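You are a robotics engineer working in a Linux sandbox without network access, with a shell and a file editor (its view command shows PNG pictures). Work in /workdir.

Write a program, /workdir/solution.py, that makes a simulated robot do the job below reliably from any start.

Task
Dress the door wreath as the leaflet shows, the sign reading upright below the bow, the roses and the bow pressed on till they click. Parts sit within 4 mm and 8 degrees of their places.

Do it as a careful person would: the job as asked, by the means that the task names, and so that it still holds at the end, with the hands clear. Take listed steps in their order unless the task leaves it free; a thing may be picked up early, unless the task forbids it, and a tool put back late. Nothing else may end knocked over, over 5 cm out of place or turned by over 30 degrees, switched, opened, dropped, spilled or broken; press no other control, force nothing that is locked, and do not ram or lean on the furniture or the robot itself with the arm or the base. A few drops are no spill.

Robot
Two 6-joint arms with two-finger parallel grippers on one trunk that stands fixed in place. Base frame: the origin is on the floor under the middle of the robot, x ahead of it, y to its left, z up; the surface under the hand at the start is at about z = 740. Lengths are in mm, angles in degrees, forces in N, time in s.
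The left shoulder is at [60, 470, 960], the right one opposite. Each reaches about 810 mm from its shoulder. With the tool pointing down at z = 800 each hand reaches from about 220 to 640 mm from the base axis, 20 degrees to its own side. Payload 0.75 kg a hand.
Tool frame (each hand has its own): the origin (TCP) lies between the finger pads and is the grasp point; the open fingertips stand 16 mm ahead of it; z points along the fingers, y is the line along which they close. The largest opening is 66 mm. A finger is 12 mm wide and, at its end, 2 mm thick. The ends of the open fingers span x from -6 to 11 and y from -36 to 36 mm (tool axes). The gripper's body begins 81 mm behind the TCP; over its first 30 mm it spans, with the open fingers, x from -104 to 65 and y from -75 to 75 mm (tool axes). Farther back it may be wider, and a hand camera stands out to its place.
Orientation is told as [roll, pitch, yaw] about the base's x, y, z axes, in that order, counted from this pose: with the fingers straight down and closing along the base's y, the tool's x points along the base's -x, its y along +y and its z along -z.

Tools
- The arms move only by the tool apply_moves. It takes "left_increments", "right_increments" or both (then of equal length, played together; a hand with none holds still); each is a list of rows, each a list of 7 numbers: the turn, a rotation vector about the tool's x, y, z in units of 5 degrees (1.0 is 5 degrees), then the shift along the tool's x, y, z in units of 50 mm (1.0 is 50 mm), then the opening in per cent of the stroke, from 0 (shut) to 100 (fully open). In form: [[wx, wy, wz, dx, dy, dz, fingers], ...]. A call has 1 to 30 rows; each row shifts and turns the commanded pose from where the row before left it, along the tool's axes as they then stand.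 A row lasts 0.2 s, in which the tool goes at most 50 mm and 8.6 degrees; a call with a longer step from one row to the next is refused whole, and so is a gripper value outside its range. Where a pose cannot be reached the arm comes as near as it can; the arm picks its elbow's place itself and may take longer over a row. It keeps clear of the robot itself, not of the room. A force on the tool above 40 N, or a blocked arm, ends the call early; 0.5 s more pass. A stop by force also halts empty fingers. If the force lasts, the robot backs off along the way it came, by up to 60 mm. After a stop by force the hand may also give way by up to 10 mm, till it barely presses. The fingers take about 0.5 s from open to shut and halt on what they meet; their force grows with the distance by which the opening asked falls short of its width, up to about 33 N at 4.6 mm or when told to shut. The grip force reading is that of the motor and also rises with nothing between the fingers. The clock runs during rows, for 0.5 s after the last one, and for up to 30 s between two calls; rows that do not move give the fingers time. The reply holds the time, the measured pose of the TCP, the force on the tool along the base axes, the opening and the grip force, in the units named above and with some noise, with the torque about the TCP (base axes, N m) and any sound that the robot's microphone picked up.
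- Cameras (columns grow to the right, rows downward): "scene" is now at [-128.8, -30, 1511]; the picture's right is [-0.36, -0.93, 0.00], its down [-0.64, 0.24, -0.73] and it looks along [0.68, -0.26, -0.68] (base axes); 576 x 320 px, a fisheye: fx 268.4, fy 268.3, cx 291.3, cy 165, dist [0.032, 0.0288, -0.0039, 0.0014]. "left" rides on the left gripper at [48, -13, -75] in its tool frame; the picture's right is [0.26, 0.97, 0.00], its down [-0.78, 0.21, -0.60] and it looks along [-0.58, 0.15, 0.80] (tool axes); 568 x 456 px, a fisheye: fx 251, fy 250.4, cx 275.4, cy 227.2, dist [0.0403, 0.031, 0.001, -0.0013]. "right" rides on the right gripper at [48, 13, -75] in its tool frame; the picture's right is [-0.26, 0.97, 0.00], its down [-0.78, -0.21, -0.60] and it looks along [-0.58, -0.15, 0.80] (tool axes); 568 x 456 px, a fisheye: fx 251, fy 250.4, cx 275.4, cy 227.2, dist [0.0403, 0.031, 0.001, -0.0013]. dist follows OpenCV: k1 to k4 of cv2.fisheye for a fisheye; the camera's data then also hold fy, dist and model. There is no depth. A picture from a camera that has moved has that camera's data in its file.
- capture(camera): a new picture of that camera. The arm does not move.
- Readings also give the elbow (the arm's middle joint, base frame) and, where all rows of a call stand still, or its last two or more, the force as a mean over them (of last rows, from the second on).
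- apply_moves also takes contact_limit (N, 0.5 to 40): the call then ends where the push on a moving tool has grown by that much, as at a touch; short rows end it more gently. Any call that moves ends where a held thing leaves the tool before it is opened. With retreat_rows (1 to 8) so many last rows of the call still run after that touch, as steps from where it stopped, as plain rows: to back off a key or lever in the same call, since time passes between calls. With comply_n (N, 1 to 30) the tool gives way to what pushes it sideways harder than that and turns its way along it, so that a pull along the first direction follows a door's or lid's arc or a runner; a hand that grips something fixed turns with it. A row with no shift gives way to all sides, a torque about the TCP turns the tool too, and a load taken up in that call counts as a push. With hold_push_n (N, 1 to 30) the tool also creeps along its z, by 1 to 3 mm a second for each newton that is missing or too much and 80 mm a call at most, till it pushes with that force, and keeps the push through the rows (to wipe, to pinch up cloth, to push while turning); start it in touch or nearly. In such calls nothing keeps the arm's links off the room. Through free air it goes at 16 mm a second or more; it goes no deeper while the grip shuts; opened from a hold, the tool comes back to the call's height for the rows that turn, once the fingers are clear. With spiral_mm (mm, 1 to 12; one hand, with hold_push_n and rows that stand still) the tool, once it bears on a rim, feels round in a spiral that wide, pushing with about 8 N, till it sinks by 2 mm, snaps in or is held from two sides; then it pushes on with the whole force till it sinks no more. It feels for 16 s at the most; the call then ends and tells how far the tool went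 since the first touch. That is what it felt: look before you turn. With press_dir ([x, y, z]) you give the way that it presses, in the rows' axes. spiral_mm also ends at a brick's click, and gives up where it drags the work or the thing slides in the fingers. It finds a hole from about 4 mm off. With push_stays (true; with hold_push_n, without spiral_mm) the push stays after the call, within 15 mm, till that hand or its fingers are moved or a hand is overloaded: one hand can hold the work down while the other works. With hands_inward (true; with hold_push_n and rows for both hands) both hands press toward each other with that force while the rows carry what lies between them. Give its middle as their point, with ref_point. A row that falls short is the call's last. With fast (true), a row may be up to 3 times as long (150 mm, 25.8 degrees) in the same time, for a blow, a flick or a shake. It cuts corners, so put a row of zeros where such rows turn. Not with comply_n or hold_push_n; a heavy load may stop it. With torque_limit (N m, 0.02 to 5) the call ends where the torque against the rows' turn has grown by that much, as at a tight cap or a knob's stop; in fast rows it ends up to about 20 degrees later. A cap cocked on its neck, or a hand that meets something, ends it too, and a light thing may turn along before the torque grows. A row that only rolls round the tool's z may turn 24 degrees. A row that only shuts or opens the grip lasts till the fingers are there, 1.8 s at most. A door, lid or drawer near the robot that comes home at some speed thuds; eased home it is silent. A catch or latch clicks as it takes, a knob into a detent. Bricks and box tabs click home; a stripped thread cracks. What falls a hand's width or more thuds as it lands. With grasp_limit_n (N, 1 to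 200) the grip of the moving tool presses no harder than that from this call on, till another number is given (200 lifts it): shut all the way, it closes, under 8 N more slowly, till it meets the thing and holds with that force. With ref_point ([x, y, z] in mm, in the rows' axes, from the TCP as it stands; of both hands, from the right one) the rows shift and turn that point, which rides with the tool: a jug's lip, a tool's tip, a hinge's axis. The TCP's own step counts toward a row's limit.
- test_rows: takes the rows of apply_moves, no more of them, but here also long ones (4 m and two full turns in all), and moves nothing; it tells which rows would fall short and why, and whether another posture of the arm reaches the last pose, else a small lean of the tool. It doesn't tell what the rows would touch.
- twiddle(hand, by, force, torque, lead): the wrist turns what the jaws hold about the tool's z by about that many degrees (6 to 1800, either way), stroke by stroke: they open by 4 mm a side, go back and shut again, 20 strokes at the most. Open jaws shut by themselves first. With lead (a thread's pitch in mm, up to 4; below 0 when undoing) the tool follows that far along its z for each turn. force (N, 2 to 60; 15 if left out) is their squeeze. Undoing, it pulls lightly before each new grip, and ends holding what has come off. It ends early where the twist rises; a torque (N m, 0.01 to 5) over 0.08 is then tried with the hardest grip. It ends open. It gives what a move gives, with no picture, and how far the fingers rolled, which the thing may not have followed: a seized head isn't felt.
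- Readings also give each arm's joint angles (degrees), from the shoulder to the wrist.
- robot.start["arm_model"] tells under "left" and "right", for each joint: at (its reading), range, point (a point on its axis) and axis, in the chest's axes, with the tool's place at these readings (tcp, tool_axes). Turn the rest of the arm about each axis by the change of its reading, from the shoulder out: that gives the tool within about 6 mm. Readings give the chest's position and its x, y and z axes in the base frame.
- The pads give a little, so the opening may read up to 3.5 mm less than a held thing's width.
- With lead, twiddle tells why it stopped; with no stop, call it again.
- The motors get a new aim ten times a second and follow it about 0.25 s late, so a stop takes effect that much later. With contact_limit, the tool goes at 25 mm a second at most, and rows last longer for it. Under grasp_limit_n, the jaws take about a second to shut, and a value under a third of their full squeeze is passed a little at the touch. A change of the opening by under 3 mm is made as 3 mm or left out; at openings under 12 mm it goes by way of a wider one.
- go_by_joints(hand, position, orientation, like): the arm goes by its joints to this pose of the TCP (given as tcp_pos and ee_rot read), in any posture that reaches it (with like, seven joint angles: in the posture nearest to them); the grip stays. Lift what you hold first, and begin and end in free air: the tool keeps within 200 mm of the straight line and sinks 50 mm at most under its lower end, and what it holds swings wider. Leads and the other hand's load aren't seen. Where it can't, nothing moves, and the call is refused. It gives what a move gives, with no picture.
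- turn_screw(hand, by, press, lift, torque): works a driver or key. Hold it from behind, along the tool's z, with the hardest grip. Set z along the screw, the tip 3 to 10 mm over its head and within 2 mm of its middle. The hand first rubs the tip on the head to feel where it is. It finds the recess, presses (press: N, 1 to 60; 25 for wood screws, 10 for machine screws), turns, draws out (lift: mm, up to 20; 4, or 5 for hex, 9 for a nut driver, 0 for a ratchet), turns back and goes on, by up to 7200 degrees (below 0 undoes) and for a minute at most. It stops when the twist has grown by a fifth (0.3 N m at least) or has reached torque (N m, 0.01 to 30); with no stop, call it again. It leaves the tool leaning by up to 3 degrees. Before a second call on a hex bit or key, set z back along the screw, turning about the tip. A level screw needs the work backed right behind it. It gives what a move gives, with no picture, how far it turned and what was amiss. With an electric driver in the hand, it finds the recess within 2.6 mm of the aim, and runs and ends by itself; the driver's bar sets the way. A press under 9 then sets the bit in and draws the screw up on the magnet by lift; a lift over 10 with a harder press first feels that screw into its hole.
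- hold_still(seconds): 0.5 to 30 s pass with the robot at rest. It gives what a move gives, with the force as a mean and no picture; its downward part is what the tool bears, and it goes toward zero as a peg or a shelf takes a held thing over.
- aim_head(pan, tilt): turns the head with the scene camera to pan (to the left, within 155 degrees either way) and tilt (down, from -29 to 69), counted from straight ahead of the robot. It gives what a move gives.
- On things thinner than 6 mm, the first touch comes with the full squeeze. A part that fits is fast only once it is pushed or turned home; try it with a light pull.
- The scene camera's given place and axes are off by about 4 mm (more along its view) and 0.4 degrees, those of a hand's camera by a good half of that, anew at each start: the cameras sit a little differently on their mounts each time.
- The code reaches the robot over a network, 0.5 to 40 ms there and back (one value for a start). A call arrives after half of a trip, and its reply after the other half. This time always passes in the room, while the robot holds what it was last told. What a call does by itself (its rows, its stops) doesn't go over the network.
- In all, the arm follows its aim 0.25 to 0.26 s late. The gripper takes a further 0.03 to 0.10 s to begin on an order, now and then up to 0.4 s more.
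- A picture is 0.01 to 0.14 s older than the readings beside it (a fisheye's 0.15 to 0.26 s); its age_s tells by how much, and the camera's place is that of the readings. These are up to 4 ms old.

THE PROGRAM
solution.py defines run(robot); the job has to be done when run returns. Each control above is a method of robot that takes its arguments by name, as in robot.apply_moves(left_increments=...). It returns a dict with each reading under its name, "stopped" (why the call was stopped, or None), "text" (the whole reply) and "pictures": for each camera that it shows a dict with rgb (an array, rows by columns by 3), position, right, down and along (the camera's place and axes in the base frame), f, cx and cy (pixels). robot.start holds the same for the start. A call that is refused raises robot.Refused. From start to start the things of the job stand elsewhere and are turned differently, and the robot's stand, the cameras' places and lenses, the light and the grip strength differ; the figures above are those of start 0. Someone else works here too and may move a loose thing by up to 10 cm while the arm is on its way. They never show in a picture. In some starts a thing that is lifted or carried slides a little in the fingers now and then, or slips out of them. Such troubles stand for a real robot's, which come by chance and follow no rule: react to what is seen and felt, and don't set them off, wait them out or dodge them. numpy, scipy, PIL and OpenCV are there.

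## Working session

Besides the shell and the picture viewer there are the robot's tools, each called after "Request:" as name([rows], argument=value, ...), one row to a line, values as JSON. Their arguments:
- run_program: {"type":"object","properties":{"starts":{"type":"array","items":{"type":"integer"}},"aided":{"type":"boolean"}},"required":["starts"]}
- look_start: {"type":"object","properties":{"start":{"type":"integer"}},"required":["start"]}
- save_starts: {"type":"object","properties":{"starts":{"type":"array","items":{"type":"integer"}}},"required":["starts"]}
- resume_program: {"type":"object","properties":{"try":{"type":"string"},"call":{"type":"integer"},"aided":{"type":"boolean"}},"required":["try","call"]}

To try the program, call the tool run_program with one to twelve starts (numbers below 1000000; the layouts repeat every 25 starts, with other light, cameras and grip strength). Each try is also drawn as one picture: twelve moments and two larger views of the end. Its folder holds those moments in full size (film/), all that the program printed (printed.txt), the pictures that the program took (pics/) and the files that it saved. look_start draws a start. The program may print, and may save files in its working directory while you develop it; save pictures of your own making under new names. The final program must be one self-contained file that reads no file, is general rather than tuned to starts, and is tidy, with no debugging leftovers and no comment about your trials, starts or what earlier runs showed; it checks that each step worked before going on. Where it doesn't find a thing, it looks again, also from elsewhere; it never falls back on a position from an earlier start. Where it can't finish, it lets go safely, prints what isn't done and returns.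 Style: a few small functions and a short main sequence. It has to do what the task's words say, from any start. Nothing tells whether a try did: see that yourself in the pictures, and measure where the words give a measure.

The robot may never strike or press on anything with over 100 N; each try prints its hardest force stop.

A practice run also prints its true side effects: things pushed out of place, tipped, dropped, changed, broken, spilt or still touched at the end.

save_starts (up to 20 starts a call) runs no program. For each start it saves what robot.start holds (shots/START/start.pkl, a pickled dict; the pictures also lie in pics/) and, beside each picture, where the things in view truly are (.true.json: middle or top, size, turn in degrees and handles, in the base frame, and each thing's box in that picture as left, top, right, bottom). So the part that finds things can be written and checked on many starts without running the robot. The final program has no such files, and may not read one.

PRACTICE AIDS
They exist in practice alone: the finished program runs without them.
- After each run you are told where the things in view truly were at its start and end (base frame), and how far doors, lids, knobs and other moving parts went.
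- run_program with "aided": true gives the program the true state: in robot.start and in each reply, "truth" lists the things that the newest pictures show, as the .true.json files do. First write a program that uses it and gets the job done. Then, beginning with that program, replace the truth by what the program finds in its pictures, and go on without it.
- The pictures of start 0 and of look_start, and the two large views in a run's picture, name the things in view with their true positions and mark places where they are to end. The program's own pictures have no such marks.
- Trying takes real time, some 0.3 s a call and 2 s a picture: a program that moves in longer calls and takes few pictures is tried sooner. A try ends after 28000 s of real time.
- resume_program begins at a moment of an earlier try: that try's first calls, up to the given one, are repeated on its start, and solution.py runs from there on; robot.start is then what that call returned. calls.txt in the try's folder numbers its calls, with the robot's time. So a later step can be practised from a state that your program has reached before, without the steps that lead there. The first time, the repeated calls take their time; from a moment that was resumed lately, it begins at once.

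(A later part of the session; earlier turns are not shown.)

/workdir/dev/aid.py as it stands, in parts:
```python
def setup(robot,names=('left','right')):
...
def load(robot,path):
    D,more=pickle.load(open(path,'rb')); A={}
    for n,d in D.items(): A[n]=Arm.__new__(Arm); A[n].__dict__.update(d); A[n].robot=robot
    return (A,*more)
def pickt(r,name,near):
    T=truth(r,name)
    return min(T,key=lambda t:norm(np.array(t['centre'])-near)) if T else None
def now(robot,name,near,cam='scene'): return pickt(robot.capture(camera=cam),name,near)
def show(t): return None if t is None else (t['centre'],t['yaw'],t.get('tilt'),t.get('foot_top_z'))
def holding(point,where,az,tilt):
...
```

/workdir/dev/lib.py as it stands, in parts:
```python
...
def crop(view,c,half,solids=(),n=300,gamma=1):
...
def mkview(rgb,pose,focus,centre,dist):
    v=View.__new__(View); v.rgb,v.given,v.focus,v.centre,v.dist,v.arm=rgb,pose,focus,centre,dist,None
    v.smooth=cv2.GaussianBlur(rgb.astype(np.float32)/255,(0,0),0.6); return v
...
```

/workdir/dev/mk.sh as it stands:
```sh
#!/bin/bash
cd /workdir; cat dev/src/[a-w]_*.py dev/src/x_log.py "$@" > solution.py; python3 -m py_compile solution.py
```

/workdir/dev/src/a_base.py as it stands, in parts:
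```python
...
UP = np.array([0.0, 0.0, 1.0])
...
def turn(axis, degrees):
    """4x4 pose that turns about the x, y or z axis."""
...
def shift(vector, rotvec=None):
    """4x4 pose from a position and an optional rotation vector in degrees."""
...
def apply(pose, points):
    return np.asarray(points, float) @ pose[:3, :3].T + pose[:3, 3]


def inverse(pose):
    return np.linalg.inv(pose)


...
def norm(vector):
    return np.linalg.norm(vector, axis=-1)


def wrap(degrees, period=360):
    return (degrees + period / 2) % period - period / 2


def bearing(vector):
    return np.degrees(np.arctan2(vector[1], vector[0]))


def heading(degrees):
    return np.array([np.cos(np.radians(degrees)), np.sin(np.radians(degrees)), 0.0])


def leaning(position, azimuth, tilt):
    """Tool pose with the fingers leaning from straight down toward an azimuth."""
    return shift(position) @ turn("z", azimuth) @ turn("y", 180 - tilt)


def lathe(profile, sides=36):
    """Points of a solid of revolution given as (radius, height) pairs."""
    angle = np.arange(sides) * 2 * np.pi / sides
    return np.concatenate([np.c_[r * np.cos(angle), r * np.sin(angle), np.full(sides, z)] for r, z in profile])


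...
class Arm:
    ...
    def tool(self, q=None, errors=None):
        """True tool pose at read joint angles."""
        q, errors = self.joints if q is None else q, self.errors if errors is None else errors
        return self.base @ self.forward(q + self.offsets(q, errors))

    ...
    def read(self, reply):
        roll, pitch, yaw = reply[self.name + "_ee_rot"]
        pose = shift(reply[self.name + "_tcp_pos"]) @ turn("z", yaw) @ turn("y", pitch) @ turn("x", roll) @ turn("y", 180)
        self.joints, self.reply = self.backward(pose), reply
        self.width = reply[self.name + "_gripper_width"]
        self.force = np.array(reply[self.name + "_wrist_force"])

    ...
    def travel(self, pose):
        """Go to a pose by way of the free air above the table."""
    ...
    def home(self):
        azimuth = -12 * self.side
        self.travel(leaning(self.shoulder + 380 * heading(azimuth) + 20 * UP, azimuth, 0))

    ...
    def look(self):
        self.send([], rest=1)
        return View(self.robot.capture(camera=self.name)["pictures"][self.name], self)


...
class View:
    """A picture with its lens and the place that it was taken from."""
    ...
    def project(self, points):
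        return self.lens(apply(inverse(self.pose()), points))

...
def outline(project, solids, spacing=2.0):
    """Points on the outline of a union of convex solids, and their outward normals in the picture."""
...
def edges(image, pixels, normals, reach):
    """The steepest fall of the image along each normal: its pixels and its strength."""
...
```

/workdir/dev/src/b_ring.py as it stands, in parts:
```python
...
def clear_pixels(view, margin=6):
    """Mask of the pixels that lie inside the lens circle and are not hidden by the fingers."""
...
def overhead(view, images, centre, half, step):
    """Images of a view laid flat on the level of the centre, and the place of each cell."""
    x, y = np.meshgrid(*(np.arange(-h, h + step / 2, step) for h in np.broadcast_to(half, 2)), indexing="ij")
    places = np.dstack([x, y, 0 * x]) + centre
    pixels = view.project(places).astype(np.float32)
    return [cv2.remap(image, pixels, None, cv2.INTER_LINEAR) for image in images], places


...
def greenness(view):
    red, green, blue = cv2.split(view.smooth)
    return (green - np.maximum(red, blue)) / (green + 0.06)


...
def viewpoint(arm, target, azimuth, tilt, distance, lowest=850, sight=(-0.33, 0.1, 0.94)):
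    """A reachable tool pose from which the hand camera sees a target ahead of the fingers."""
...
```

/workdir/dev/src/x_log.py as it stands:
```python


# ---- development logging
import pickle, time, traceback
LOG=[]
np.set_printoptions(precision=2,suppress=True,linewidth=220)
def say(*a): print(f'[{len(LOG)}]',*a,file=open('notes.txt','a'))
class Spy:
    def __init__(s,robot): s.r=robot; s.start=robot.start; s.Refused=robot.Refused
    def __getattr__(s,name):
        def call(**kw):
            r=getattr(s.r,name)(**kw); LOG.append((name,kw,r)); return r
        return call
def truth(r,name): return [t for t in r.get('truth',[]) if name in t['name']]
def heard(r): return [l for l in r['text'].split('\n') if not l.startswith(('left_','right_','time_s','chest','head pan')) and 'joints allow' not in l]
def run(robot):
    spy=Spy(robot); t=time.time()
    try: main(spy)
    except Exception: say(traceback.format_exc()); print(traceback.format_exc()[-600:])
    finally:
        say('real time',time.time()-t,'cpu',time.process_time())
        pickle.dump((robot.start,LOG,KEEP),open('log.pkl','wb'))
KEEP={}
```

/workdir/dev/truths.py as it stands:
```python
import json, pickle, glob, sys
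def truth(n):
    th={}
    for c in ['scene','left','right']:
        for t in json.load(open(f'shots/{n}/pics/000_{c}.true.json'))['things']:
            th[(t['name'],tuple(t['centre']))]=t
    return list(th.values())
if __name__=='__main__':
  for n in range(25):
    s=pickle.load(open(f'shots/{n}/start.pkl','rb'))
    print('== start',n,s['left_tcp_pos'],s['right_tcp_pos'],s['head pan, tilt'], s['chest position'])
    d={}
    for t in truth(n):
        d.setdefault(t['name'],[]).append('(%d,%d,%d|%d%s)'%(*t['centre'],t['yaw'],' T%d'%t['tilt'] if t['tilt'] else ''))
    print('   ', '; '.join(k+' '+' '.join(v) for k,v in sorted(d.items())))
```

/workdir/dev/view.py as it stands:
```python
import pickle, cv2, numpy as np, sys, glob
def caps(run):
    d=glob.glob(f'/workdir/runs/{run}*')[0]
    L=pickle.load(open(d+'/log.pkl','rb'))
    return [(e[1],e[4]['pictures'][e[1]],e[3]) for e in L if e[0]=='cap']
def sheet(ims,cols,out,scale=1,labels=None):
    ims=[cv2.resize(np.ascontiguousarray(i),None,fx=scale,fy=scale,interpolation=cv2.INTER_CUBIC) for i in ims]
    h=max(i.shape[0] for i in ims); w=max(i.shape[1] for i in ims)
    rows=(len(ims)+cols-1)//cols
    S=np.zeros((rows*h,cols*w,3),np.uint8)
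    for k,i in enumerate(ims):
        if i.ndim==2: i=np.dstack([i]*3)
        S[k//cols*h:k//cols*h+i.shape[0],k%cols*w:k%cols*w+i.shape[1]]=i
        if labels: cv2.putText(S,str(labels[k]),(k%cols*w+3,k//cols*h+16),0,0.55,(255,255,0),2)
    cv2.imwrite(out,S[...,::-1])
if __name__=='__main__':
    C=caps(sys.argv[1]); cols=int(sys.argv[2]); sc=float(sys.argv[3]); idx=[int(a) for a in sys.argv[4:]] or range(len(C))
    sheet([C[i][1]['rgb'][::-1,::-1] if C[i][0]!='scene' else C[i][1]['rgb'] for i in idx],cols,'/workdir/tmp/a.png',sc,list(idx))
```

```bash
cd /workdir; cut -c1-200 runs/019_start0/notes.txt | sed 's/\.0\b//g'
```

```text
[14] 20 [ 664.81 -392.39  767.26] F [ 2.7 -0.1  1.5] w 66.1 0.1 [] ([665, -381, 763], 179, 0, [749, 777])
[18] 20 [ 663.97 -392.99  765.05] F [ 0.2 -0.3  3.2] w 13.7 5.4 [] ([663, -381, 763], -162, 1, [748, 778])
[21]     ([662, -381, 763], -162, 0, [749, 777])
[32] -30 [ 665.32 -392.19  767.75] F [-0.1 -0.1 -3.7] w 65.8 0.1 [] ([662, -381, 763], -162, 0, [749, 777])
[36] -30 [ 669.53 -389.38  773.87] F [ 1.5  0.8 -3.2] w 0 26.1 [] ([661, -382, 763], -157, 0, [749, 777])
[39]     ([661, -382, 763], -157, 0, [749, 777])
[53] 40 [ 665.35 -392.76  768.08] F [-12.9   0.    2.5] w 66.1 0.1 [] ([661, -382, 763], -157, 0, [749, 777])
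[57] 40 [ 667.26 -393.3   767.95] F [ 4.6 -0.1  3.3] w 16.5 8 [] ([661, -382, 763], -145, 0, [749, 777])
[60]     ([661, -382, 763], -145, 0, [749, 777])
[73] -55 [ 667.51 -391.18  767.94] F [-5.8 -1.2  0.8] w 65.8 0 [] ([659, -385, 763], -151, 0, [749, 777])
[77] -55 [ 669.63 -393.6   767.92] F [-1.3 -1.8  2. ] w 12 5.4 [] ([662, -382, 761], 170, 26, [726, 797])
[80]     ([666, -383, 762], 170, 42, [719, 805])
[92] peg [389.68 -71.15 775.87] F [0.9 0.1 5.3] w 6.4 32.8 [] ([491, -70, 772], -90, 0, [749, 796])
[93] [-30, 0, 0] [363.17 -72.   776.72] F [ 6.4  7.9 -4.5] w 6.4 33.1 [] ([464, -70, 773], -89, 0, [749, 797])
[94] [-60, 0, 0] [332.95 -70.83 775.88] F [ 4.7  7.  -5.5] w 6.4 33.3 [] ([434, -68, 772], -89, 0, [749, 796])
[95] [-60, 30, 0] [333.61 -43.07 775.86] F [-3.1 -7.   2. ] w 6.2 33.2 [] ([435, -48, 772], -93, 0, [749, 796])
[96] [-60, 90, 0] [335.47  15.72 775.36] F [-3.9 -9.1  2.1] w 6.2 33 [] ([433, -12, 772], -106, 0, [749, 796])
[97] [-60, -20, 0] [331.25 -88.92 777.6 ] F [ 5.1  6.3 -5.1] w 6.4 32.8 [] ([432, -79, 773], -85, 0, [749, 798])
[98] [-60, -60, 0] [ 331.5  -129.72  777.04] F [ 4.6  5.8 -4.6] w 6.2 33.2 [] ([430, -108, 773], -78, 0, [749, 797])
[99] [-30, 0, 0] [360.58 -73.39 775.74] F [-4.5 -6.7  1. ] w 6.4 33.1 [] ([462, -71, 773], -89, 0, [749, 796])
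[102] ([462, -70, 772], -89, 0, [749, 796])
[113] sign [377.06 215.99 755.23] F [-0.1  0.6  2.6] w 66.1 0 [] ([377, 215, 761], -89, 0, [759, 764])
[119] [376.82 215.06 754.73] F [-1.2  1.1  3.5] w 39.2 18.9 [] ([376, 215, 761], -89, 0, [759, 764])
[122] [377.65 214.85 796.03] F [ 0.  -0.2 -4.6] w 39.2 18.9 [] ([377, 215, 803], -89, 0, [800, 806])
[126] Traceback (most recent call last):
  File "solution.py", line 478, in run
    try: main(spy)
         ~~~~^^^^^
  File "solution.py", line 550, in main
    a.travel(shift(UP*40)@Q); a.line(shift(UP*24)@Q,6); a.settle(shift(UP*24)@Q,C); a.look(); say('over',ring[:3,3],*state(a,C),tr('sign',p))
                              ~~~~~~^^^^^^^^^^^^^^^^^^
  File "solution.py", line 177, in line
    self.follow([self.solve(start @ shift(step[:3, 3] * f, rotvec(step) * f)) for f in shares], pace, rest, free)
    ~~~~~~~~~~~^^^^^^^^^^^^^^^^^^^^^^^^^^^^^^^^^^^^^^^^^^^^^^^^^^^^^^^^^^^^^^^^^^^^^^^^^^^^^^^^^^^^^^^^^^^^^^^^^^
  File "solution.py", line 167, in follow
    self.send(commands, pace, rest)
    ~~~~~~~~~^^^^^^^^^^^^^^^^^^^^^^
  File "solution.py", line 159, in send
    raise Trouble(f"the {self.name} arm was stopped: {self.reply['stopped']}")
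<run_path>.Trouble: the left arm was stopped: None

[126] real time 87.30393385887146 cpu 2.59345959
```

```bash
cd /workdir; cat > dev/e10.py <<'E'
def main(robot):
    A,ring=setup(robot); out={'errors':{n:(a.errors,a.base) for n,a in A.items()},'close':[],'survey':[]}
    pack=lambda v:(v.rgb,v.pose(),v.focus,v.centre,v.dist,None if v.arm is None else (v.arm.name,v.arm.tool(v.joints),v.width))
    r=robot.capture(camera='scene'); out['scene']=(pack(View(r['pictures']['scene'])),r['truth'])
    T={(t['name'],tuple(t['centre'])):t for t in r['truth']}
    for a in A.values():
        for b,rr in((-20,300),(15,300),(45,330)):
            a.travel(leaning(a.shoulder*[1,1,0]+rr*heading(b*a.side)+UP*960,b*a.side,0)); v=a.look(); out['survey'].append((pack(v),LOG[-1][2]['truth']))
        a.home()
    for a in A.values():
        for t in T.values():
            if not any(k in t['name'] for k in('rose','sign','loop','bow')): continue
            p=np.array(t['centre'],float)
            if (p[1]>0)!=(a.name=='left'): continue
            if t['name'] in('leaf rosette','red rose head') and not t['tilt']>3 and sum(c[0]['name']==t['name'] for c in out['close'])>=2: continue
            toward=bearing(p-a.shoulder); V=[]
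            for swing,tilt in((-35,22),(35,22),(0,28)):
                for f in(1,.6,.3):
                    pose=viewpoint(a,p,toward+swing*f,tilt+10*(1-f),190 if 'sign' in t['name'] else 135,lowest=825)
                    if pose is not None: break
                if pose is None: continue
                a.travel(pose); v=a.look(); V.append((pack(v),pickt(LOG[-1][2],t['name'],p)))
            out['close'].append((t,V))
        a.home()
    pickle.dump(out,open('views.pkl','wb')); LOG[:]=[(n,kw,{k:v for k,v in r.items() if k!='pictures' or len(LOG)<0}) if i>90 else (n,kw,r) for i,(n,kw,r) in enumerate(LOG)]
E
dev/mk.sh dev/aid.py dev/e10.py; df -h /workdir | tail -1; du -sh runs
```

```text
/dev/vda        252G  2.0G   80G   3% /
507M	runs
```

Request:
run_program(starts=[1,2,16,22,24,13], aided=true)

```text
start 1: the program ran to its end; ended at 335 s after 236 calls; force stops 0; side effects: none; picture: runs/020_start1/film.png
truly, at the start (base frame, mm): vine ring middle [562.0, 23.0, 772.0], turned 4.0 degrees; leaf rosette middle [688.0, 370.0, 754.0], turned -157.0 degrees; leaf rosette middle [656.0, 238.0, 754.0], turned -65.0 degrees; leaf rosette middle [542.0, 359.0, 754.0], turned -40.0 degrees; leaf rosette middle [543.0, 241.0, 754.0], turned -15.0 degrees; welcome sign middle [419.0, 292.0, 761.0], turned -90.0 degrees; hanging loop middle [652.0, -173.0, 754.0], turned -90.0 degrees; red rose head middle [373.0, -3.0, 771.0], turned 155.0 degrees; red rose head middle [490.0, -248.0, 771.0], turned -90.0 degrees; red rose head middle [438.0, -428.0, 762.0], turned 168.0 degrees; red rose head middle [567.0, -266.0, 771.0], turned 92.0 degrees; white rose head middle [370.0, -236.0, 769.0], turned 0.0 degrees; white rose head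 middle [553.0, -152.0, 769.0], turned -96.0 degrees; white rose head middle [487.0, -333.0, 769.0], turned -90.0 degrees; gold bow middle [674.0, -387.0, 758.0], turned 64.0 degrees; wreath board middle [534.0, 27.0, 749.0], turned -90.0 degrees
truly, at the end (base frame, mm): vine ring middle [562.0, 23.0, 772.0], turned 4.0 degrees; leaf rosette middle [688.0, 370.0, 754.0], turned -157.0 degrees; leaf rosette middle [656.0, 238.0, 754.0], turned -65.0 degrees; leaf rosette middle [542.0, 359.0, 754.0], turned -40.0 degrees; leaf rosette middle [543.0, 241.0, 754.0], turned -15.0 degrees; welcome sign middle [419.0, 292.0, 761.0], turned -90.0 degrees; hanging loop middle [652.0, -173.0, 754.0], turned -90.0 degrees; red rose head middle [373.0, -3.0, 771.0], turned 155.0 degrees; red rose head middle [490.0, -248.0, 771.0], turned -90.0 degrees; red rose head middle [438.0, -428.0, 762.0], turned 168.0 degrees; red rose head middle [567.0, -266.0, 771.0], turned 92.0 degrees; white rose head middle [370.0, -236.0, 769.0], turned 0.0 degrees; white rose head middle [553.0, -152.0, 769.0], turned -96.0 degrees; white rose head middle [487.0, -333.0, 769.0], turned -90.0 degrees; gold bow middle [674.0, -387.0, 758.0], turned 64.0 degrees; folded pink t-shirt middle [545.0, 575.0, 771.0], turned -89.0 degrees

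start 2: the program ran to its end; ended at 371 s after 264 calls; force stops 0; side effects: none; picture: runs/020_start2/film.png
truly, at the start (base frame, mm): vine ring middle [490.0, -70.0, 772.0], turned -90.0 degrees; leaf rosette middle [632.0, 299.0, 754.0], turned 100.0 degrees; leaf rosette middle [617.0, 141.0, 754.0], turned -65.0 degrees; leaf rosette middle [502.0, 277.0, 754.0], turned -80.0 degrees; leaf rosette middle [504.0, 144.0, 754.0], turned -15.0 degrees; welcome sign middle [380.0, 195.0, 761.0], turned -90.0 degrees; hanging loop middle [612.0, -270.0, 754.0], turned -90.0 degrees; red rose head middle [365.0, -260.0, 771.0], turned -90.0 degrees; red rose head middle [450.0, -345.0, 771.0], turned -90.0 degrees; red rose head middle [322.0, -420.0, 771.0], turned -157.0 degrees; red rose head middle [566.0, -490.0, 759.0], turned 4.0 degrees; white rose head middle [534.0, -396.0, 769.0], turned 34.0 degrees; white rose head middle [463.0, -243.0, 769.0], turned -37.0 degrees; white rose head middle [393.0, -518.0, 760.0], turned -7.0 degrees; gold bow middle [724.0, -299.0, 754.0], turned 73.0 degrees; wreath board middle [495.0, -70.0, 749.0], turned -90.0 degrees
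truly, at the end (base frame, mm): vine ring middle [490.0, -70.0, 772.0], turned -90.0 degrees; leaf rosette middle [632.0, 299.0, 754.0], turned 100.0 degrees; leaf rosette middle [617.0, 141.0, 754.0], turned -65.0 degrees; leaf rosette middle [502.0, 277.0, 754.0], turned -80.0 degrees; leaf rosette middle [504.0, 144.0, 754.0], turned -15.0 degrees; welcome sign middle [380.0, 195.0, 761.0], turned -90.0 degrees; hanging loop middle [612.0, -270.0, 754.0], turned -90.0 degrees; red rose head middle [365.0, -260.0, 771.0], turned -90.0 degrees; red rose head middle [450.0, -345.0, 771.0], turned -90.0 degrees; red rose head middle [322.0, -420.0, 771.0], turned -157.0 degrees; red rose head middle [566.0, -490.0, 759.0], turned 4.0 degrees; white rose head middle [534.0, -396.0, 769.0], turned 34.0 degrees; white rose head middle [463.0, -243.0, 769.0], turned -37.0 degrees; white rose head middle [393.0, -518.0, 760.0], turned -7.0 degrees; gold bow middle [724.0, -299.0, 754.0], turned 73.0 degrees; folded pink t-shirt middle [495.0, 475.0, 771.0], turned -89.0 degrees

start 16: the program ran to its end; ended at 341 s after 243 calls; force stops 0; side effects: none; picture: runs/020_start16/film.png
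truly, at the start (base frame, mm): vine ring middle [440.0, 130.0, 772.0], turned -90.0 degrees; leaf rosette middle [730.0, 396.0, 745.0], turned 110.0 degrees; leaf rosette middle [596.0, 350.0, 754.0], turned -61.0 degrees; leaf rosette middle [451.0, 477.0, 754.0], turned 63.0 degrees; leaf rosette middle [454.0, 344.0, 754.0], turned -15.0 degrees; welcome sign middle [330.0, 395.0, 761.0], turned -90.0 degrees; hanging loop middle [554.0, -62.0, 754.0], turned 48.0 degrees; red rose head middle [322.0, -39.0, 771.0], turned 107.0 degrees; red rose head middle [400.0, -145.0, 771.0], turned -90.0 degrees; red rose head middle [301.0, -329.0, 762.0], turned 106.0 degrees; red rose head middle [479.0, -342.0, 762.0], turned -3.0 degrees; white rose head middle [315.0, -145.0, 769.0], turned -90.0 degrees; white rose head middle [456.0, -38.0, 769.0], turned 105.0 degrees; white rose head middle [388.0, -221.0, 769.0], turned -85.0 degrees; gold bow middle [592.0, -201.0, 763.0], turned -100.0 degrees; wreath board middle [445.0, 130.0, 749.0], turned -90.0 degrees
truly, at the end (base frame, mm): vine ring middle [440.0, 130.0, 772.0], turned -90.0 degrees; leaf rosette middle [730.0, 396.0, 745.0], turned 110.0 degrees; leaf rosette middle [596.0, 350.0, 754.0], turned -61.0 degrees; leaf rosette middle [451.0, 477.0, 754.0], turned 63.0 degrees; leaf rosette middle [454.0, 344.0, 754.0], turned -15.0 degrees; welcome sign middle [330.0, 395.0, 761.0], turned -90.0 degrees; hanging loop middle [554.0, -62.0, 754.0], turned 48.0 degrees; red rose head middle [322.0, -39.0, 771.0], turned 107.0 degrees; red rose head middle [400.0, -145.0, 771.0], turned -90.0 degrees; red rose head middle [301.0, -329.0, 762.0], turned 106.0 degrees; red rose head middle [479.0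, -342.0, 762.0], turned -3.0 degrees; white rose head middle [315.0, -145.0, 769.0], turned -90.0 degrees; white rose head middle [456.0, -38.0, 769.0], turned 105.0 degrees; white rose head middle [388.0, -221.0, 769.0], turned -85.0 degrees; gold bow middle [592.0, -201.0, 763.0], turned -100.0 degrees; folded pink t-shirt middle [445.0, 675.0, 771.0], turned -89.0 degrees

start 22: the program ran to its end; ended at 372 s after 268 calls; force stops 0; side effects: none; picture: runs/020_start22/film.png
truly, at the start (base frame, mm): vine ring middle [490.0, 30.0, 772.0], turned -90.0 degrees; leaf rosette middle [724.0, 384.0, 745.0], turned -134.0 degrees; leaf rosette middle [646.0, 230.0, 754.0], turned 14.0 degrees; leaf rosette middle [481.0, 395.0, 754.0], turned -168.0 degrees; leaf rosette middle [528.0, 245.0, 754.0], turned -3.0 degrees; welcome sign middle [380.0, 295.0, 761.0], turned -90.0 degrees; hanging loop middle [597.0, -184.0, 754.0], turned 37.0 degrees; red rose head middle [365.0, -160.0, 771.0], turned -90.0 degrees; red rose head middle [445.0, -272.0, 771.0], turned 129.0 degrees; red rose head middle [313.0, -411.0, 762.0], turned 18.0 degrees; red rose head middle [570.0, -389.0, 760.0], turned -57.0 degrees; white rose head middle [296.0, -231.0, 758.0], turned 83.0 degrees; white rose head middle [502.0, -150.0, 769.0], turned -150.0 degrees; white rose head middle [449.0, -418.0, 760.0], turned -78.0 degrees; gold bow middle [684.0, -319.0, 764.0], turned -102.0 degrees; wreath board middle [495.0, 30.0, 749.0], turned -90.0 degrees
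truly, at the end (base frame, mm): vine ring middle [490.0, 30.0, 772.0], turned -90.0 degrees; leaf rosette middle [724.0, 384.0, 745.0], turned -134.0 degrees; leaf rosette middle [646.0, 230.0, 754.0], turned 14.0 degrees; leaf rosette middle [481.0, 395.0, 754.0], turned -168.0 degrees; leaf rosette middle [528.0, 245.0, 754.0], turned -3.0 degrees; welcome sign middle [380.0, 295.0, 761.0], turned -90.0 degrees; hanging loop middle [597.0, -184.0, 754.0], turned 37.0 degrees; red rose head middle [365.0, -160.0, 771.0], turned -90.0 degrees; red rose head middle [445.0, -272.0, 771.0], turned 129.0 degrees; red rose head middle [313.0, -411.0, 762.0], turned 18.0 degrees; red rose head middle [570.0, -389.0, 760.0], turned -57.0 degrees; white rose head middle [296.0, -231.0, 758.0], turned 83.0 degrees; white rose head middle [502.0, -150.0, 769.0], turned -150.0 degrees; white rose head middle [449.0, -418.0, 760.0], turned -78.0 degrees; gold bow middle [684.0, -319.0, 764.0], turned -102.0 degrees; folded pink t-shirt middle [495.0, 575.0, 771.0], turned -89.0 degrees

start 24: the program ran to its end; ended at 349 s after 253 calls; force stops 0; side effects: none; picture: runs/020_start24/film.png
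truly, at the start (base frame, mm): vine ring middle [490.0, 30.0, 772.0], turned -90.0 degrees; leaf rosette middle [676.0, 329.0, 754.0], turned 127.0 degrees; leaf rosette middle [613.0, 212.0, 754.0], turned -96.0 degrees; leaf rosette middle [503.0, 362.0, 754.0], turned -40.0 degrees; leaf rosette middle [504.0, 244.0, 754.0], turned -15.0 degrees; welcome sign middle [380.0, 295.0, 761.0], turned -90.0 degrees; hanging loop middle [612.0, -170.0, 754.0], turned -90.0 degrees; red rose head middle [365.0, -160.0, 771.0], turned -90.0 degrees; red rose head middle [417.0, -263.0, 771.0], turned -90.0 degrees; red rose head middle [315.0, -434.0, 762.0], turned -137.0 degrees; red rose head middle [443.0, -423.0, 762.0], turned -76.0 degrees; white rose head middle [320.0, -91.0, 769.0], turned 168.0 degrees; white rose head middle [511.0, -170.0, 769.0], turned 151.0 degrees; white rose head middle [490.0, -325.0, 769.0], turned 161.0 degrees; gold bow middle [641.0, -376.0, 764.0], turned 173.0 degrees; wreath board middle [495.0, 30.0, 749.0], turned -90.0 degrees
truly, at the end (base frame, mm): vine ring middle [490.0, 30.0, 772.0], turned -90.0 degrees; leaf rosette middle [676.0, 329.0, 754.0], turned 127.0 degrees; leaf rosette middle [613.0, 212.0, 754.0], turned -96.0 degrees; leaf rosette middle [503.0, 362.0, 754.0], turned -40.0 degrees; leaf rosette middle [504.0, 244.0, 754.0], turned -15.0 degrees; welcome sign middle [380.0, 295.0, 761.0], turned -90.0 degrees; hanging loop middle [612.0, -170.0, 754.0], turned -90.0 degrees; red rose head middle [365.0, -160.0, 771.0], turned -90.0 degrees; red rose head middle [417.0, -263.0, 771.0], turned -90.0 degrees; red rose head middle [315.0, -434.0, 762.0], turned -137.0 degrees; red rose head middle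 [443.0, -423.0, 762.0], turned -76.0 degrees; white rose head middle [320.0, -91.0, 769.0], turned 168.0 degrees; white rose head middle [511.0, -170.0, 769.0], turned 151.0 degrees; white rose head middle [490.0, -325.0, 769.0], turned 161.0 degrees; gold bow middle [641.0, -376.0, 764.0], turned 173.0 degrees; folded pink t-shirt middle [495.0, 575.0, 771.0], turned -89.0 degrees

start 13: the program ran to its end; ended at 376 s after 269 calls; force stops 0; side effects: none; picture: runs/020_start13/film.png
truly, at the start (base frame, mm): vine ring middle [490.0, -20.0, 772.0], turned -90.0 degrees; leaf rosette middle [668.0, 348.0, 754.0], turned 98.0 degrees; leaf rosette middle [642.0, 173.0, 754.0], turned -139.0 degrees; leaf rosette middle [490.0, 345.0, 754.0], turned 176.0 degrees; leaf rosette middle [504.0, 194.0, 754.0], turned -15.0 degrees; welcome sign middle [380.0, 245.0, 761.0], turned -90.0 degrees; hanging loop middle [612.0, -220.0, 754.0], turned -90.0 degrees; red rose head middle [365.0, -210.0, 771.0], turned -90.0 degrees; red rose head middle [424.0, -294.0, 771.0], turned -120.0 degrees; red rose head middle [354.0, -440.0, 759.0], turned -173.0 degrees; red rose head middle [559.0, -517.0, 762.0], turned -171.0 degrees; white rose head middle [516.0, -291.0, 769.0], turned -86.0 degrees; white rose head middle [450.0, -210.0, 769.0], turned -90.0 degrees; white rose head middle [447.0, -380.0, 769.0], turned -90.0 degrees; gold bow middle [633.0, -332.0, 763.0], turned -167.0 degrees; wreath board middle [495.0, -20.0, 749.0], turned -90.0 degrees
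truly, at the end (base frame, mm): vine ring middle [490.0, -20.0, 772.0], turned -90.0 degrees; leaf rosette middle [668.0, 348.0, 754.0], turned 98.0 degrees; leaf rosette middle [642.0, 173.0, 754.0], turned -139.0 degrees; leaf rosette middle [490.0, 345.0, 754.0], turned 176.0 degrees; leaf rosette middle [504.0, 194.0, 754.0], turned -15.0 degrees; welcome sign middle [380.0, 245.0, 761.0], turned -90.0 degrees; hanging loop middle [612.0, -220.0, 754.0], turned -90.0 degrees; red rose head middle [365.0, -210.0, 771.0], turned -90.0 degrees; red rose head middle [424.0, -294.0, 771.0], turned -120.0 degrees; red rose head middle [354.0, -440.0, 759.0], turned -173.0 degrees; red rose head middle [559.0, -517.0, 762.0], turned -171.0 degrees; white rose head middle [566.0, -317.0, 769.0], turned -84.0 degrees; white rose head middle [450.0, -210.0, 769.0], turned -90.0 degrees; white rose head middle [447.0, -380.0, 769.0], turned -90.0 degrees; gold bow middle [633.0, -332.0, 763.0], turned -167.0 degrees; folded pink t-shirt middle [495.0, 525.0, 771.0], turned -89.0 degrees
```

```bash
cd /workdir; grep -h "left \[\|right \[\|real" runs/020_*/notes.txt | cut -c1-170; cat >> dev/lib.py <<'E'
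class FakeArm:
    def __init__(s,name,tool): s.name,s.t,s.side=name,tool,1 if name=='right' else -1
    def tool(s,q=None,errors=None): return s.t
    def eye(s,errors=None): return s.e
def unpack(p):
    v=mkview(*p[:5])
    if p[5] is not None: v.arm=FakeArm(p[5][0],p[5][1]); v.arm.e=inverse(p[5][1])@p[1]; v.width=p[5][2]; v.joints=None
    return v
def data(n,tag='020'):
    o=pickle.load(open(f'/workdir/runs/{tag}_start{n}/views.pkl','rb'))
    return dict(scene=unpack(o['scene'][0]),truth=o['scene'][1],survey=[unpack(p) for p,_ in o['survey']],close=[(t,[unpack(p) for p,_ in V],[x for _,x in V]) for t,V in o['close']])
E
cat > tmp/t.py <<'E'
exec(open('/workdir/dev/lib.py').read())
ims=[]
for n in(1,16,22):
    D=data(n); b=[t for t in D['truth'] if 'board' in t['name']][0]; c=np.array(b['centre']); S=[];W=[]
    for v in D['survey']:
        (im,m),P=overhead(v,[v.smooth,clear_pixels(v)],c,(260,560),1.0); d=norm(P-v.pose()[:3,3]); w=m/d**8; S.append(im*w[...,None]); W.append(w)
    im=sum(S)/(sum(W)[...,None]+1e-40); im=(255*np.clip(im,0,1)**.75).astype(np.uint8)[::-1,::-1].copy()
    cv2.rectangle(im,(160,80),(960,440),(0,255,255),1); ims.append(im)
sheet(ims,1,'tmp/a.png')
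E
python3 tmp/t.py
```

```text
[37] left [564.23  23.31   3.51] [ 1.33  0.61 -0.81 -3.68 -0.   -0.14 -1.38 -0.43  1.5  -0.03  0.13  0.12 -0.05 -0.11  0.13] 0.7821576763485477
[63] right [571.94  33.58   2.97] [-0.26  0.38 -0.98  3.12 -2.6   0.6  -3.77  1.96  4.79  0.32 -0.18 -0.19 -0.36 -0.62 -1.2 ] 0.7149220489977728
[236] real time 144.9100203514099 cpu 7.315801254
[37] left [492.31 -25.08  -0.16] [-0.95 -0.19  0.01  3.76 -0.86 -0.53 -2.2  -3.13 -0.39 -0.04  0.02  0.1   0.07 -0.04  0.03] 0.828862660944206
[81] right [487.21 -19.09  -0.31] [-1.74 -0.32  0.6   4.74  0.77 -2.01  0.39  1.38 -3.33 -0.42  0.25  0.13  0.12  0.14  0.05] 0.8046610169491526
[269] real time 166.00266432762146 cpu 8.780622553
[44] left [441.85 131.79  -0.17] [ 1.43  0.31  0.09 -4.1  -1.41  0.73  2.48  1.35 -1.35 -0.24  0.36  0.21  0.06 -0.1  -0.07] 0.8272013228606863
[70] right [440.96 133.95   0.32] [-0.87 -0.05  0.17  3.3  -1.31  3.13  0.08 -1.27  2.02 -0.11 -0.1  -0.   -0.17 -0.06  0.03] 0.754225352112676
[243] real time 149.85156774520874 cpu 7.446524993
[33] left [492.17 -72.12  -0.03] [ 0.28  0.2  -0.64  0.34 -1.25  2.33  3.32 -1.32  0.92 -0.07  0.03  0.   -0.11 -0.14  0.12] 0.863030303030303
[76] right [488.07 -72.2   -0.29] [ 0.35  0.39 -0.5  -1.98  1.65  2.86  1.78 -1.36  2.45 -0.14  0.09  0.15 -0.2   0.06  0.01] 0.8746803069053708
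[264] real time 164.27171325683594 cpu 8.698912883
[46] left [492.2   28.81  -0.19] [ 0.68  0.45 -0.53 -1.44 -0.65  1.31 -1.64 -0.49  4.15 -0.32 -0.07 -0.05 -0.1   0.07  0.14] 0.8432475884244373
[80] right [490.85  31.94  -0.04] [-0.1   0.48 -1.02  0.98  0.73  3.4  -0.96  0.79 -0.72  0.07  0.16  0.14 -0.24  0.03 -0.04] 0.7632565613283342
[268] real time 165.0114426612854 cpu 8.737488711
[46] left [490.36  34.47   0.05] [ 2.27  0.74 -0.28 -7.34 -0.09 -0.74  4.23 -0.77 -3.78 -0.02  0.09  0.07 -0.11  0.22 -0.01] 0.7819581017528858
[80] right [488.45  27.01  -0.05] [ 0.49 -0.04  0.52 -2.06 -0.29  2.4   0.71 -2.38 -5.24 -0.25  0.    0.1   0.13 -0.13  0.18] 0.8083801737353091
[253] real time 154.23488330841064 cpu 8.521089567Traceback (most recent call last):
  File "/workdir/tmp/t.py", line 4, in <module>
    D=data(n); b=[t for t in D['truth'] if 'board' in t['name']][0]; c=np.array(b['centre']); S=[];W=[]
                 ~~~~~~~~~~~~~~~~~~~~~~~~~~~~~~~~~~~~~~~~~~~~~~~^^^
IndexError: list index out of range
```

```bash
cd /workdir; sed -i "s/b=\[t for t in D\['truth'\] if 'board' in t\['name'\]\]\[0\]/b=[t for t in truth0(n) if 'board' in t['name']][0]/" tmp/t.py; python3 tmp/t.py && python3 -c "
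exec(open('dev/lib.py').read())
print([(t['centre'][:2],t['yaw']) for n in range(25) for t in truth0(n) if 'board' in t['name']])"
```

```text
[([495.0, -70.0], -90.0), ([534.0, 27.0], -90.0), ([495.0, -70.0], -90.0), ([495.0, 80.0], -90.0), ([538.0, -65.0], -91.0), ([495.0, 30.0], -90.0), ([445.0, 80.0], -90.0), ([495.0, 30.0], -90.0), ([495.0, 38.0], -87.0), ([495.0, -20.0], -90.0), ([495.0, -20.0], -90.0), ([495.0, -20.0], -90.0), ([508.0, -13.0], -91.0), ([495.0, -20.0], -90.0), ([495.0, 30.0], -90.0), ([495.0, 80.0], -90.0), ([445.0, 130.0], -90.0), ([445.0, 80.0], -90.0), ([495.0, -70.0], -90.0), ([445.0, 130.0], -90.0), ([545.0, -20.0], -90.0), ([495.0, 30.0], -90.0), ([495.0, 30.0], -90.0), ([487.0, 128.0], -90.0), ([495.0, 30.0], -90.0)]
```

View /workdir/tmp/a.png

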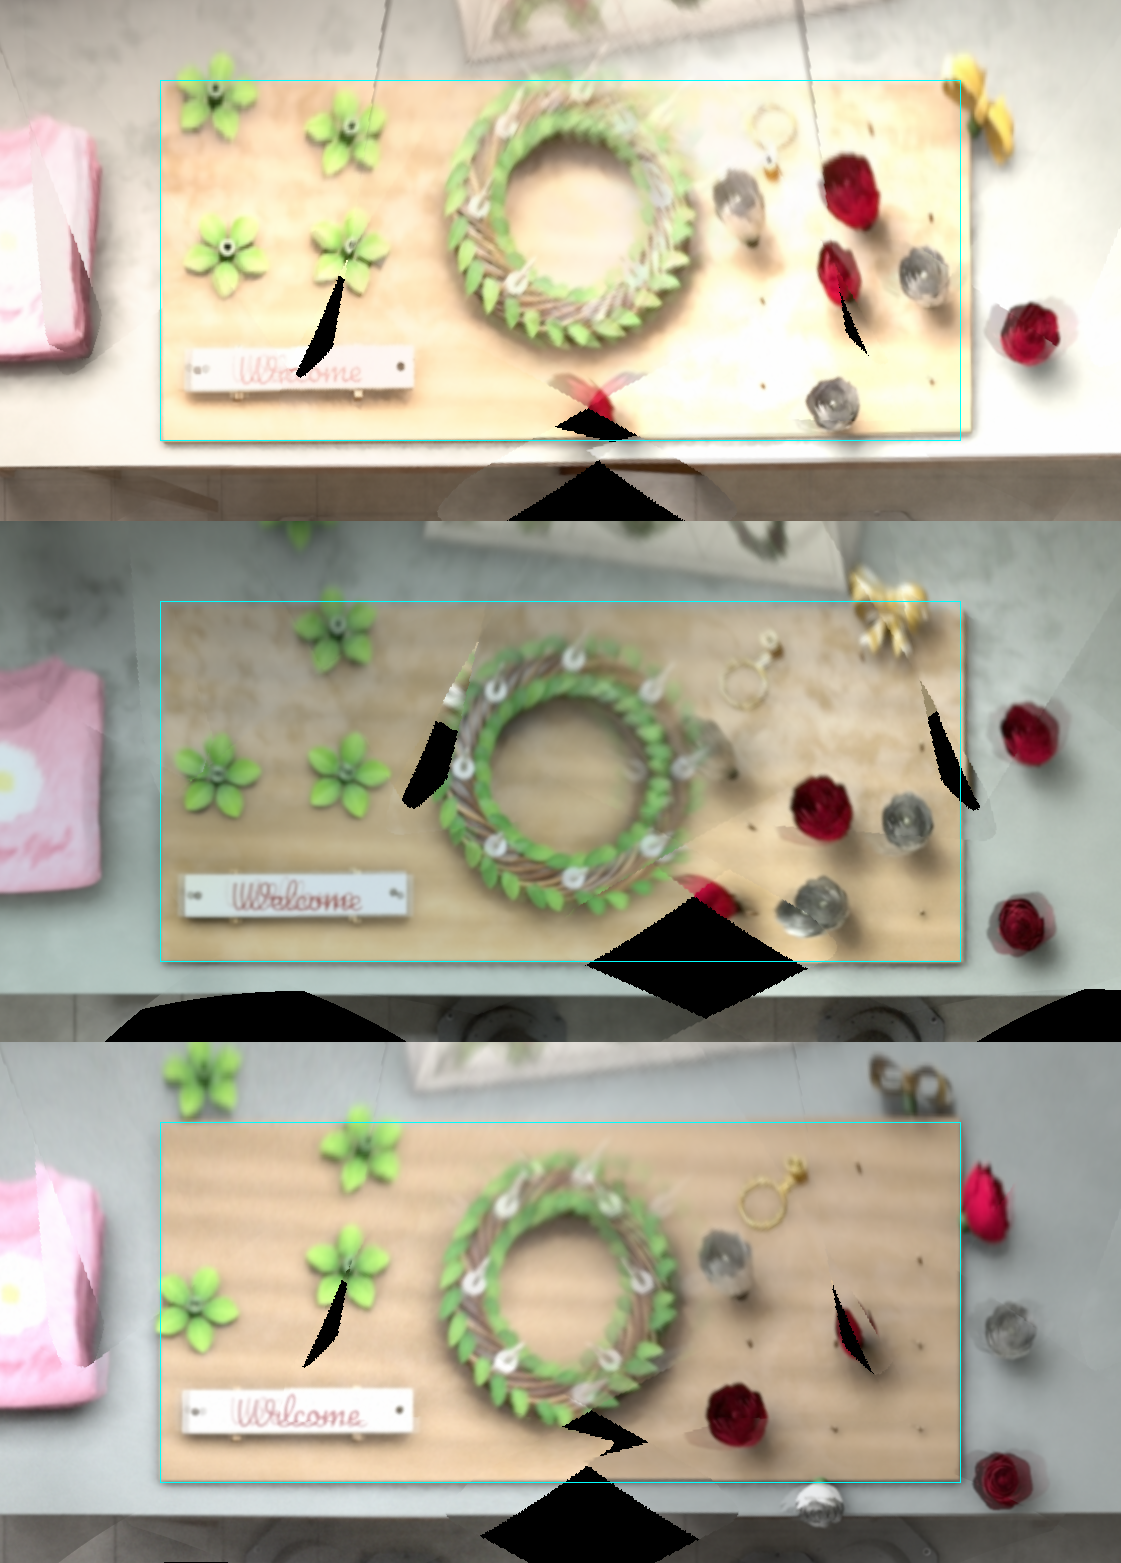

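```bash
cd /workdir; cat > tmp/t.py <<'E'
exec(open('/workdir/dev/lib.py').read())
ims=[];lab=[]
for n in(1,2,16,22,24,13):
    D=data(n)
    for t,V,T in D['close']:
        if t['tilt']>3 or ('white' in t['name'] and (t['centre'][2]<765 or n==1 and len(ims)<6)) or ('loop' in t['name'] and n in(1,16)):
            for v in V[:3]: ims.append(crop(v,np.array(t['centre'],float),48,n=165)); lab.append(f"{n} t{t['tilt']}")
            ims+=[ims[-1]*0]*(3-len(V)); lab+=['']*(3-len(V))
sheet(ims,9,'tmp/a.png',labels=lab)
E
python3 tmp/t.py
```

```text
(no output)
```

View /workdir/tmp/a.png

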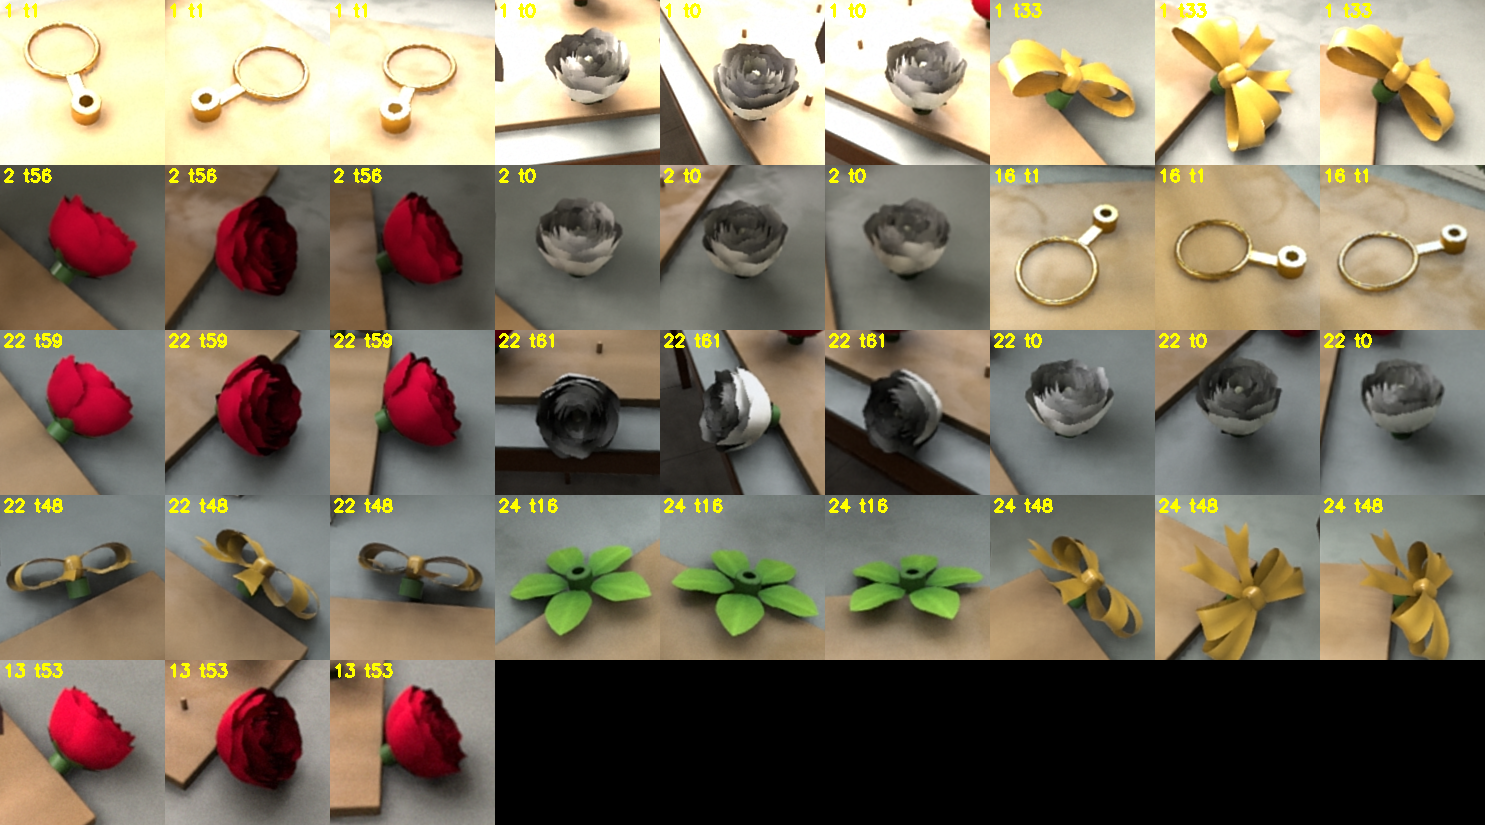

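```bash
cd /workdir; cat > tmp/models.py <<'E'
exec(open('/workdir/dev/lib.py').read())
from scipy.optimize import minimize
DD={n:data(n) for n in(2,16,22,24,13)}
def red(v): r,g,b=cv2.split(v.smooth); return np.clip(((r-np.maximum(g,b))/(r+.03)-.4)*5,0,1)
def gold(v): r,g,b=cv2.split(v.smooth); return np.clip(((g-b)/(g+.03)-.36)*8,0,1)*(r>g)
def green(v): return np.clip((greenness(v)-.05)*8,0,1)
def rose(p): return [lathe(list(zip(p[:6],p[6:12])),24)]
def ribbon(p,angle,length,height,level,width):
    t=np.linspace(0,2*np.pi,12,endpoint=False); s=np.sin(t/2)
    return np.concatenate([apply(turn('z',angle),np.c_[length*s,side*(p[0]+(width-p[0])*s),level+height*np.sin(t)]) for side in(-1,1)])
def bow(p):
    half=[ribbon(p,*p[1:6]),ribbon(p,*p[6:11]),p[11:23].reshape(4,3)]
    return half+[h*[1,-1,1] for h in half]+[lathe([(4,17),(6.5,22),(4,28)],8)]
def leaf(p):
    r=np.array([7,14,22,30,38,p[0]]); w=np.r_[p[1:6],0]; z=p[6:12]
    L=np.r_[np.c_[r,w,z],np.c_[r,-w,z]]
    return [apply(turn('z',72*k),L) for k in range(5)]+[lathe([(8,0),(8,10)],16)]
def samples(name,feat,posef):
    S=[]
    for n,D in DD.items():
        for t,V,T in D['close']:
            if t['name']==name and t['tilt']<2:
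                S.append([posef(t),[(v,feat(v)) for v in V]])
    return S
def res(solids,pose,VF):
    out=[]
    for v,F in VF:
        P,N=outline(v.project,[apply(pose,s) for s in solids],3); u=v.project(P); out.append((P,N,u,F,v))
    return out
def solve(model,p0,S,sig,it=6):
    p=np.array(p0,float); X=np.zeros((len(S),4)); sig=np.broadcast_to(sig,len(p))
    for k in range(it):
        A=[];b=[]
        sol=model(p); flat=np.concatenate(sol); dflat=[np.concatenate(model(p+e*.01))-flat for e in np.eye(len(p))]
        for i,(pose0,VF) in enumerate(S):
            pose=pose0@shift(X[i,:3],[0,0,X[i,3]])
            for v,F in VF:
                pr=lambda q:v.project(apply(pose,q)); P,N=outline(pr,sol,3); u=pr(P); tg,st=edges(F,u,N,6 if k<3 else 3); m=((tg-u)*N).sum(1)
                d=norm(P[:,None]-flat[None]); W=1/(d+.3)**3; W/=W.sum(1,keepdims=True)
                J=np.zeros((len(P),len(p)+X.size))
                for j in range(len(p)): J[:,j]=((pr(P+W@dflat[j])-u)*N).sum(1)*100
                for j in range(4): e=np.eye(4)[j]*.01; J[:,len(p)+4*i+j]=((pr(apply(shift(e[:3],[0,0,e[3]]),P))-u)*N).sum(1)*100
                w=np.sqrt(np.minimum(st/.5,1)/(1+(m/2.5)**2)); A.append(J*w[:,None]); b.append(m*w)
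        A=np.concatenate(A); b=np.concatenate(b); R=np.r_[3/sig,np.full(X.size,8.)]
        d=np.linalg.lstsq(np.r_[A,np.diag(R)],np.r_[b,R*np.r_[p0-p,-X.ravel()]],rcond=None)[0]; p+=d[:len(p)]; X+=d[len(p):].reshape(X.shape)
    print('p',p.round(1).tolist(),'rms',b.std(),'\nX',X.round(1).tolist()); return p,X
ims=[]
def showfit(model,p,X,S,n=3,half=50):
    for i,(pose0,VF) in list(enumerate(S))[:n]:
        pose=pose0@shift(X[i,:3],[0,0,X[i,3]])
        for v,F in VF[:2]: ims.append(crop(v,apply(pose,[0,0,15]),half,[apply(pose,s) for s in model(p)],n=260))
foot=lambda t,dx=0,yaw=90: shift([*t['centre'][:2],t['foot_top_z'][0]])@turn('z',t['yaw']+yaw)@shift([dx,0,0])
S=samples('red rose head',red,foot); p,X=solve(rose,[9,17,23,26,24,14,10,14,21,32,38,42],S,[2]*6+[1]*6); showfit(rose,p,X,S,half=36)
S=samples('gold bow',gold,lambda t:foot(t,12)); p,X=solve(bow,[4,68,40,6,19,9,97,35,7,21,10, -5,0,19,-4,7,19,-39,24,6,-45,11,6],S,[1,4,2,1,1,2,4,2,1,1,2]+[1.5]*12); showfit(bow,p,X,S)
for n,D in DD.items():
    for t,V,T in D['close']:
        if 'rosette' in t['name'] and n==2:
            v=V[2]; (g,),P=overhead(v,[green(v)],np.array(t['centre'],float),50,.5); c=(P*g[...,None]).sum((0,1))/g.sum(); d=P-c; z=(g*norm(d)**2*np.exp(5j*np.arctan2(d[...,1],d[...,0]))).sum(); print(t['yaw'],wrap(np.degrees(np.angle(z))/5-t['yaw'],72),bearing(c-t['centre'])-t['yaw'],norm(c-t['centre']))
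S=samples('leaf rosette',green,lambda t:foot(t,-4.2,0)); p,X=solve(leaf,[44,2,7,11,11.5,7,3,4,5,5,4,3],S,1.5); showfit(leaf,p,X,S)
sheet(ims,6,'tmp/a.png')
E
python3 tmp/models.py
```

```text
p [9.3, 18.5, 23.7, 26.1, 25.3, 14.9, 10.0, 13.8, 21.4, 31.4, 38.7, 42.1] rms 0.9995420953992264 
X [[-0.2, -0.6, -0.0, 0.0], [-0.2, -0.4, -0.3, 0.0], [0.9, -0.1, -0.4, 0.0], [-0.8, -0.9, -1.0, -0.0], [0.7, -0.4, 0.4, 0.0], [-0.9, 0.8, 1.2, -0.0], [-0.5, 0.0, -0.1, 0.0], [-0.7, -0.3, -0.5, 0.0], [0.2, -0.0, 0.4, 0.0], [0.3, 0.1, 0.4, 0.0]]
p [5.0, 73.0, 40.4, 7.0, 18.3, 8.5, 102.2, 34.6, 8.1, 18.4, 8.5, -5.1, 0.0, 18.6, -4.0, 6.9, 18.6, -36.9, 25.0, 9.7, -44.1, 10.2, 10.3] rms 0.9200017478905075 
X [[-0.1, 0.0, 0.2, 0.0], [-0.5, -1.0, -0.7, -0.1], [0.9, -0.1, 0.3, -0.1]]
100.0 -0.7338422091537922 -139.57386729835375 8.306916762387525
-65.0 0.39134131897039026 127.8383710871793 2.939115053930413
p [44.7, 3.1, 9.0, 13.1, 12.7, 8.7, 2.4, 4.5, 5.9, 6.4, 5.3, 3.2] rms 0.7618293989270793 
X [[-1.6, -2.9, 1.9, -0.2], [1.6, 1.2, 1.2, 0.1], [0.3, 1.5, -1.3, -0.1], [-0.6, -0.8, -1.2, 0.3], [0.4, -0.0, 0.2, -0.1], [0.2, -0.2, -0.3, -0.2], [0.1, -1.1, -1.5, 0.0], [0.3, -1.2, 1.2, -0.3], [-0.4, 0.2, 0.3, -0.2]]
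```

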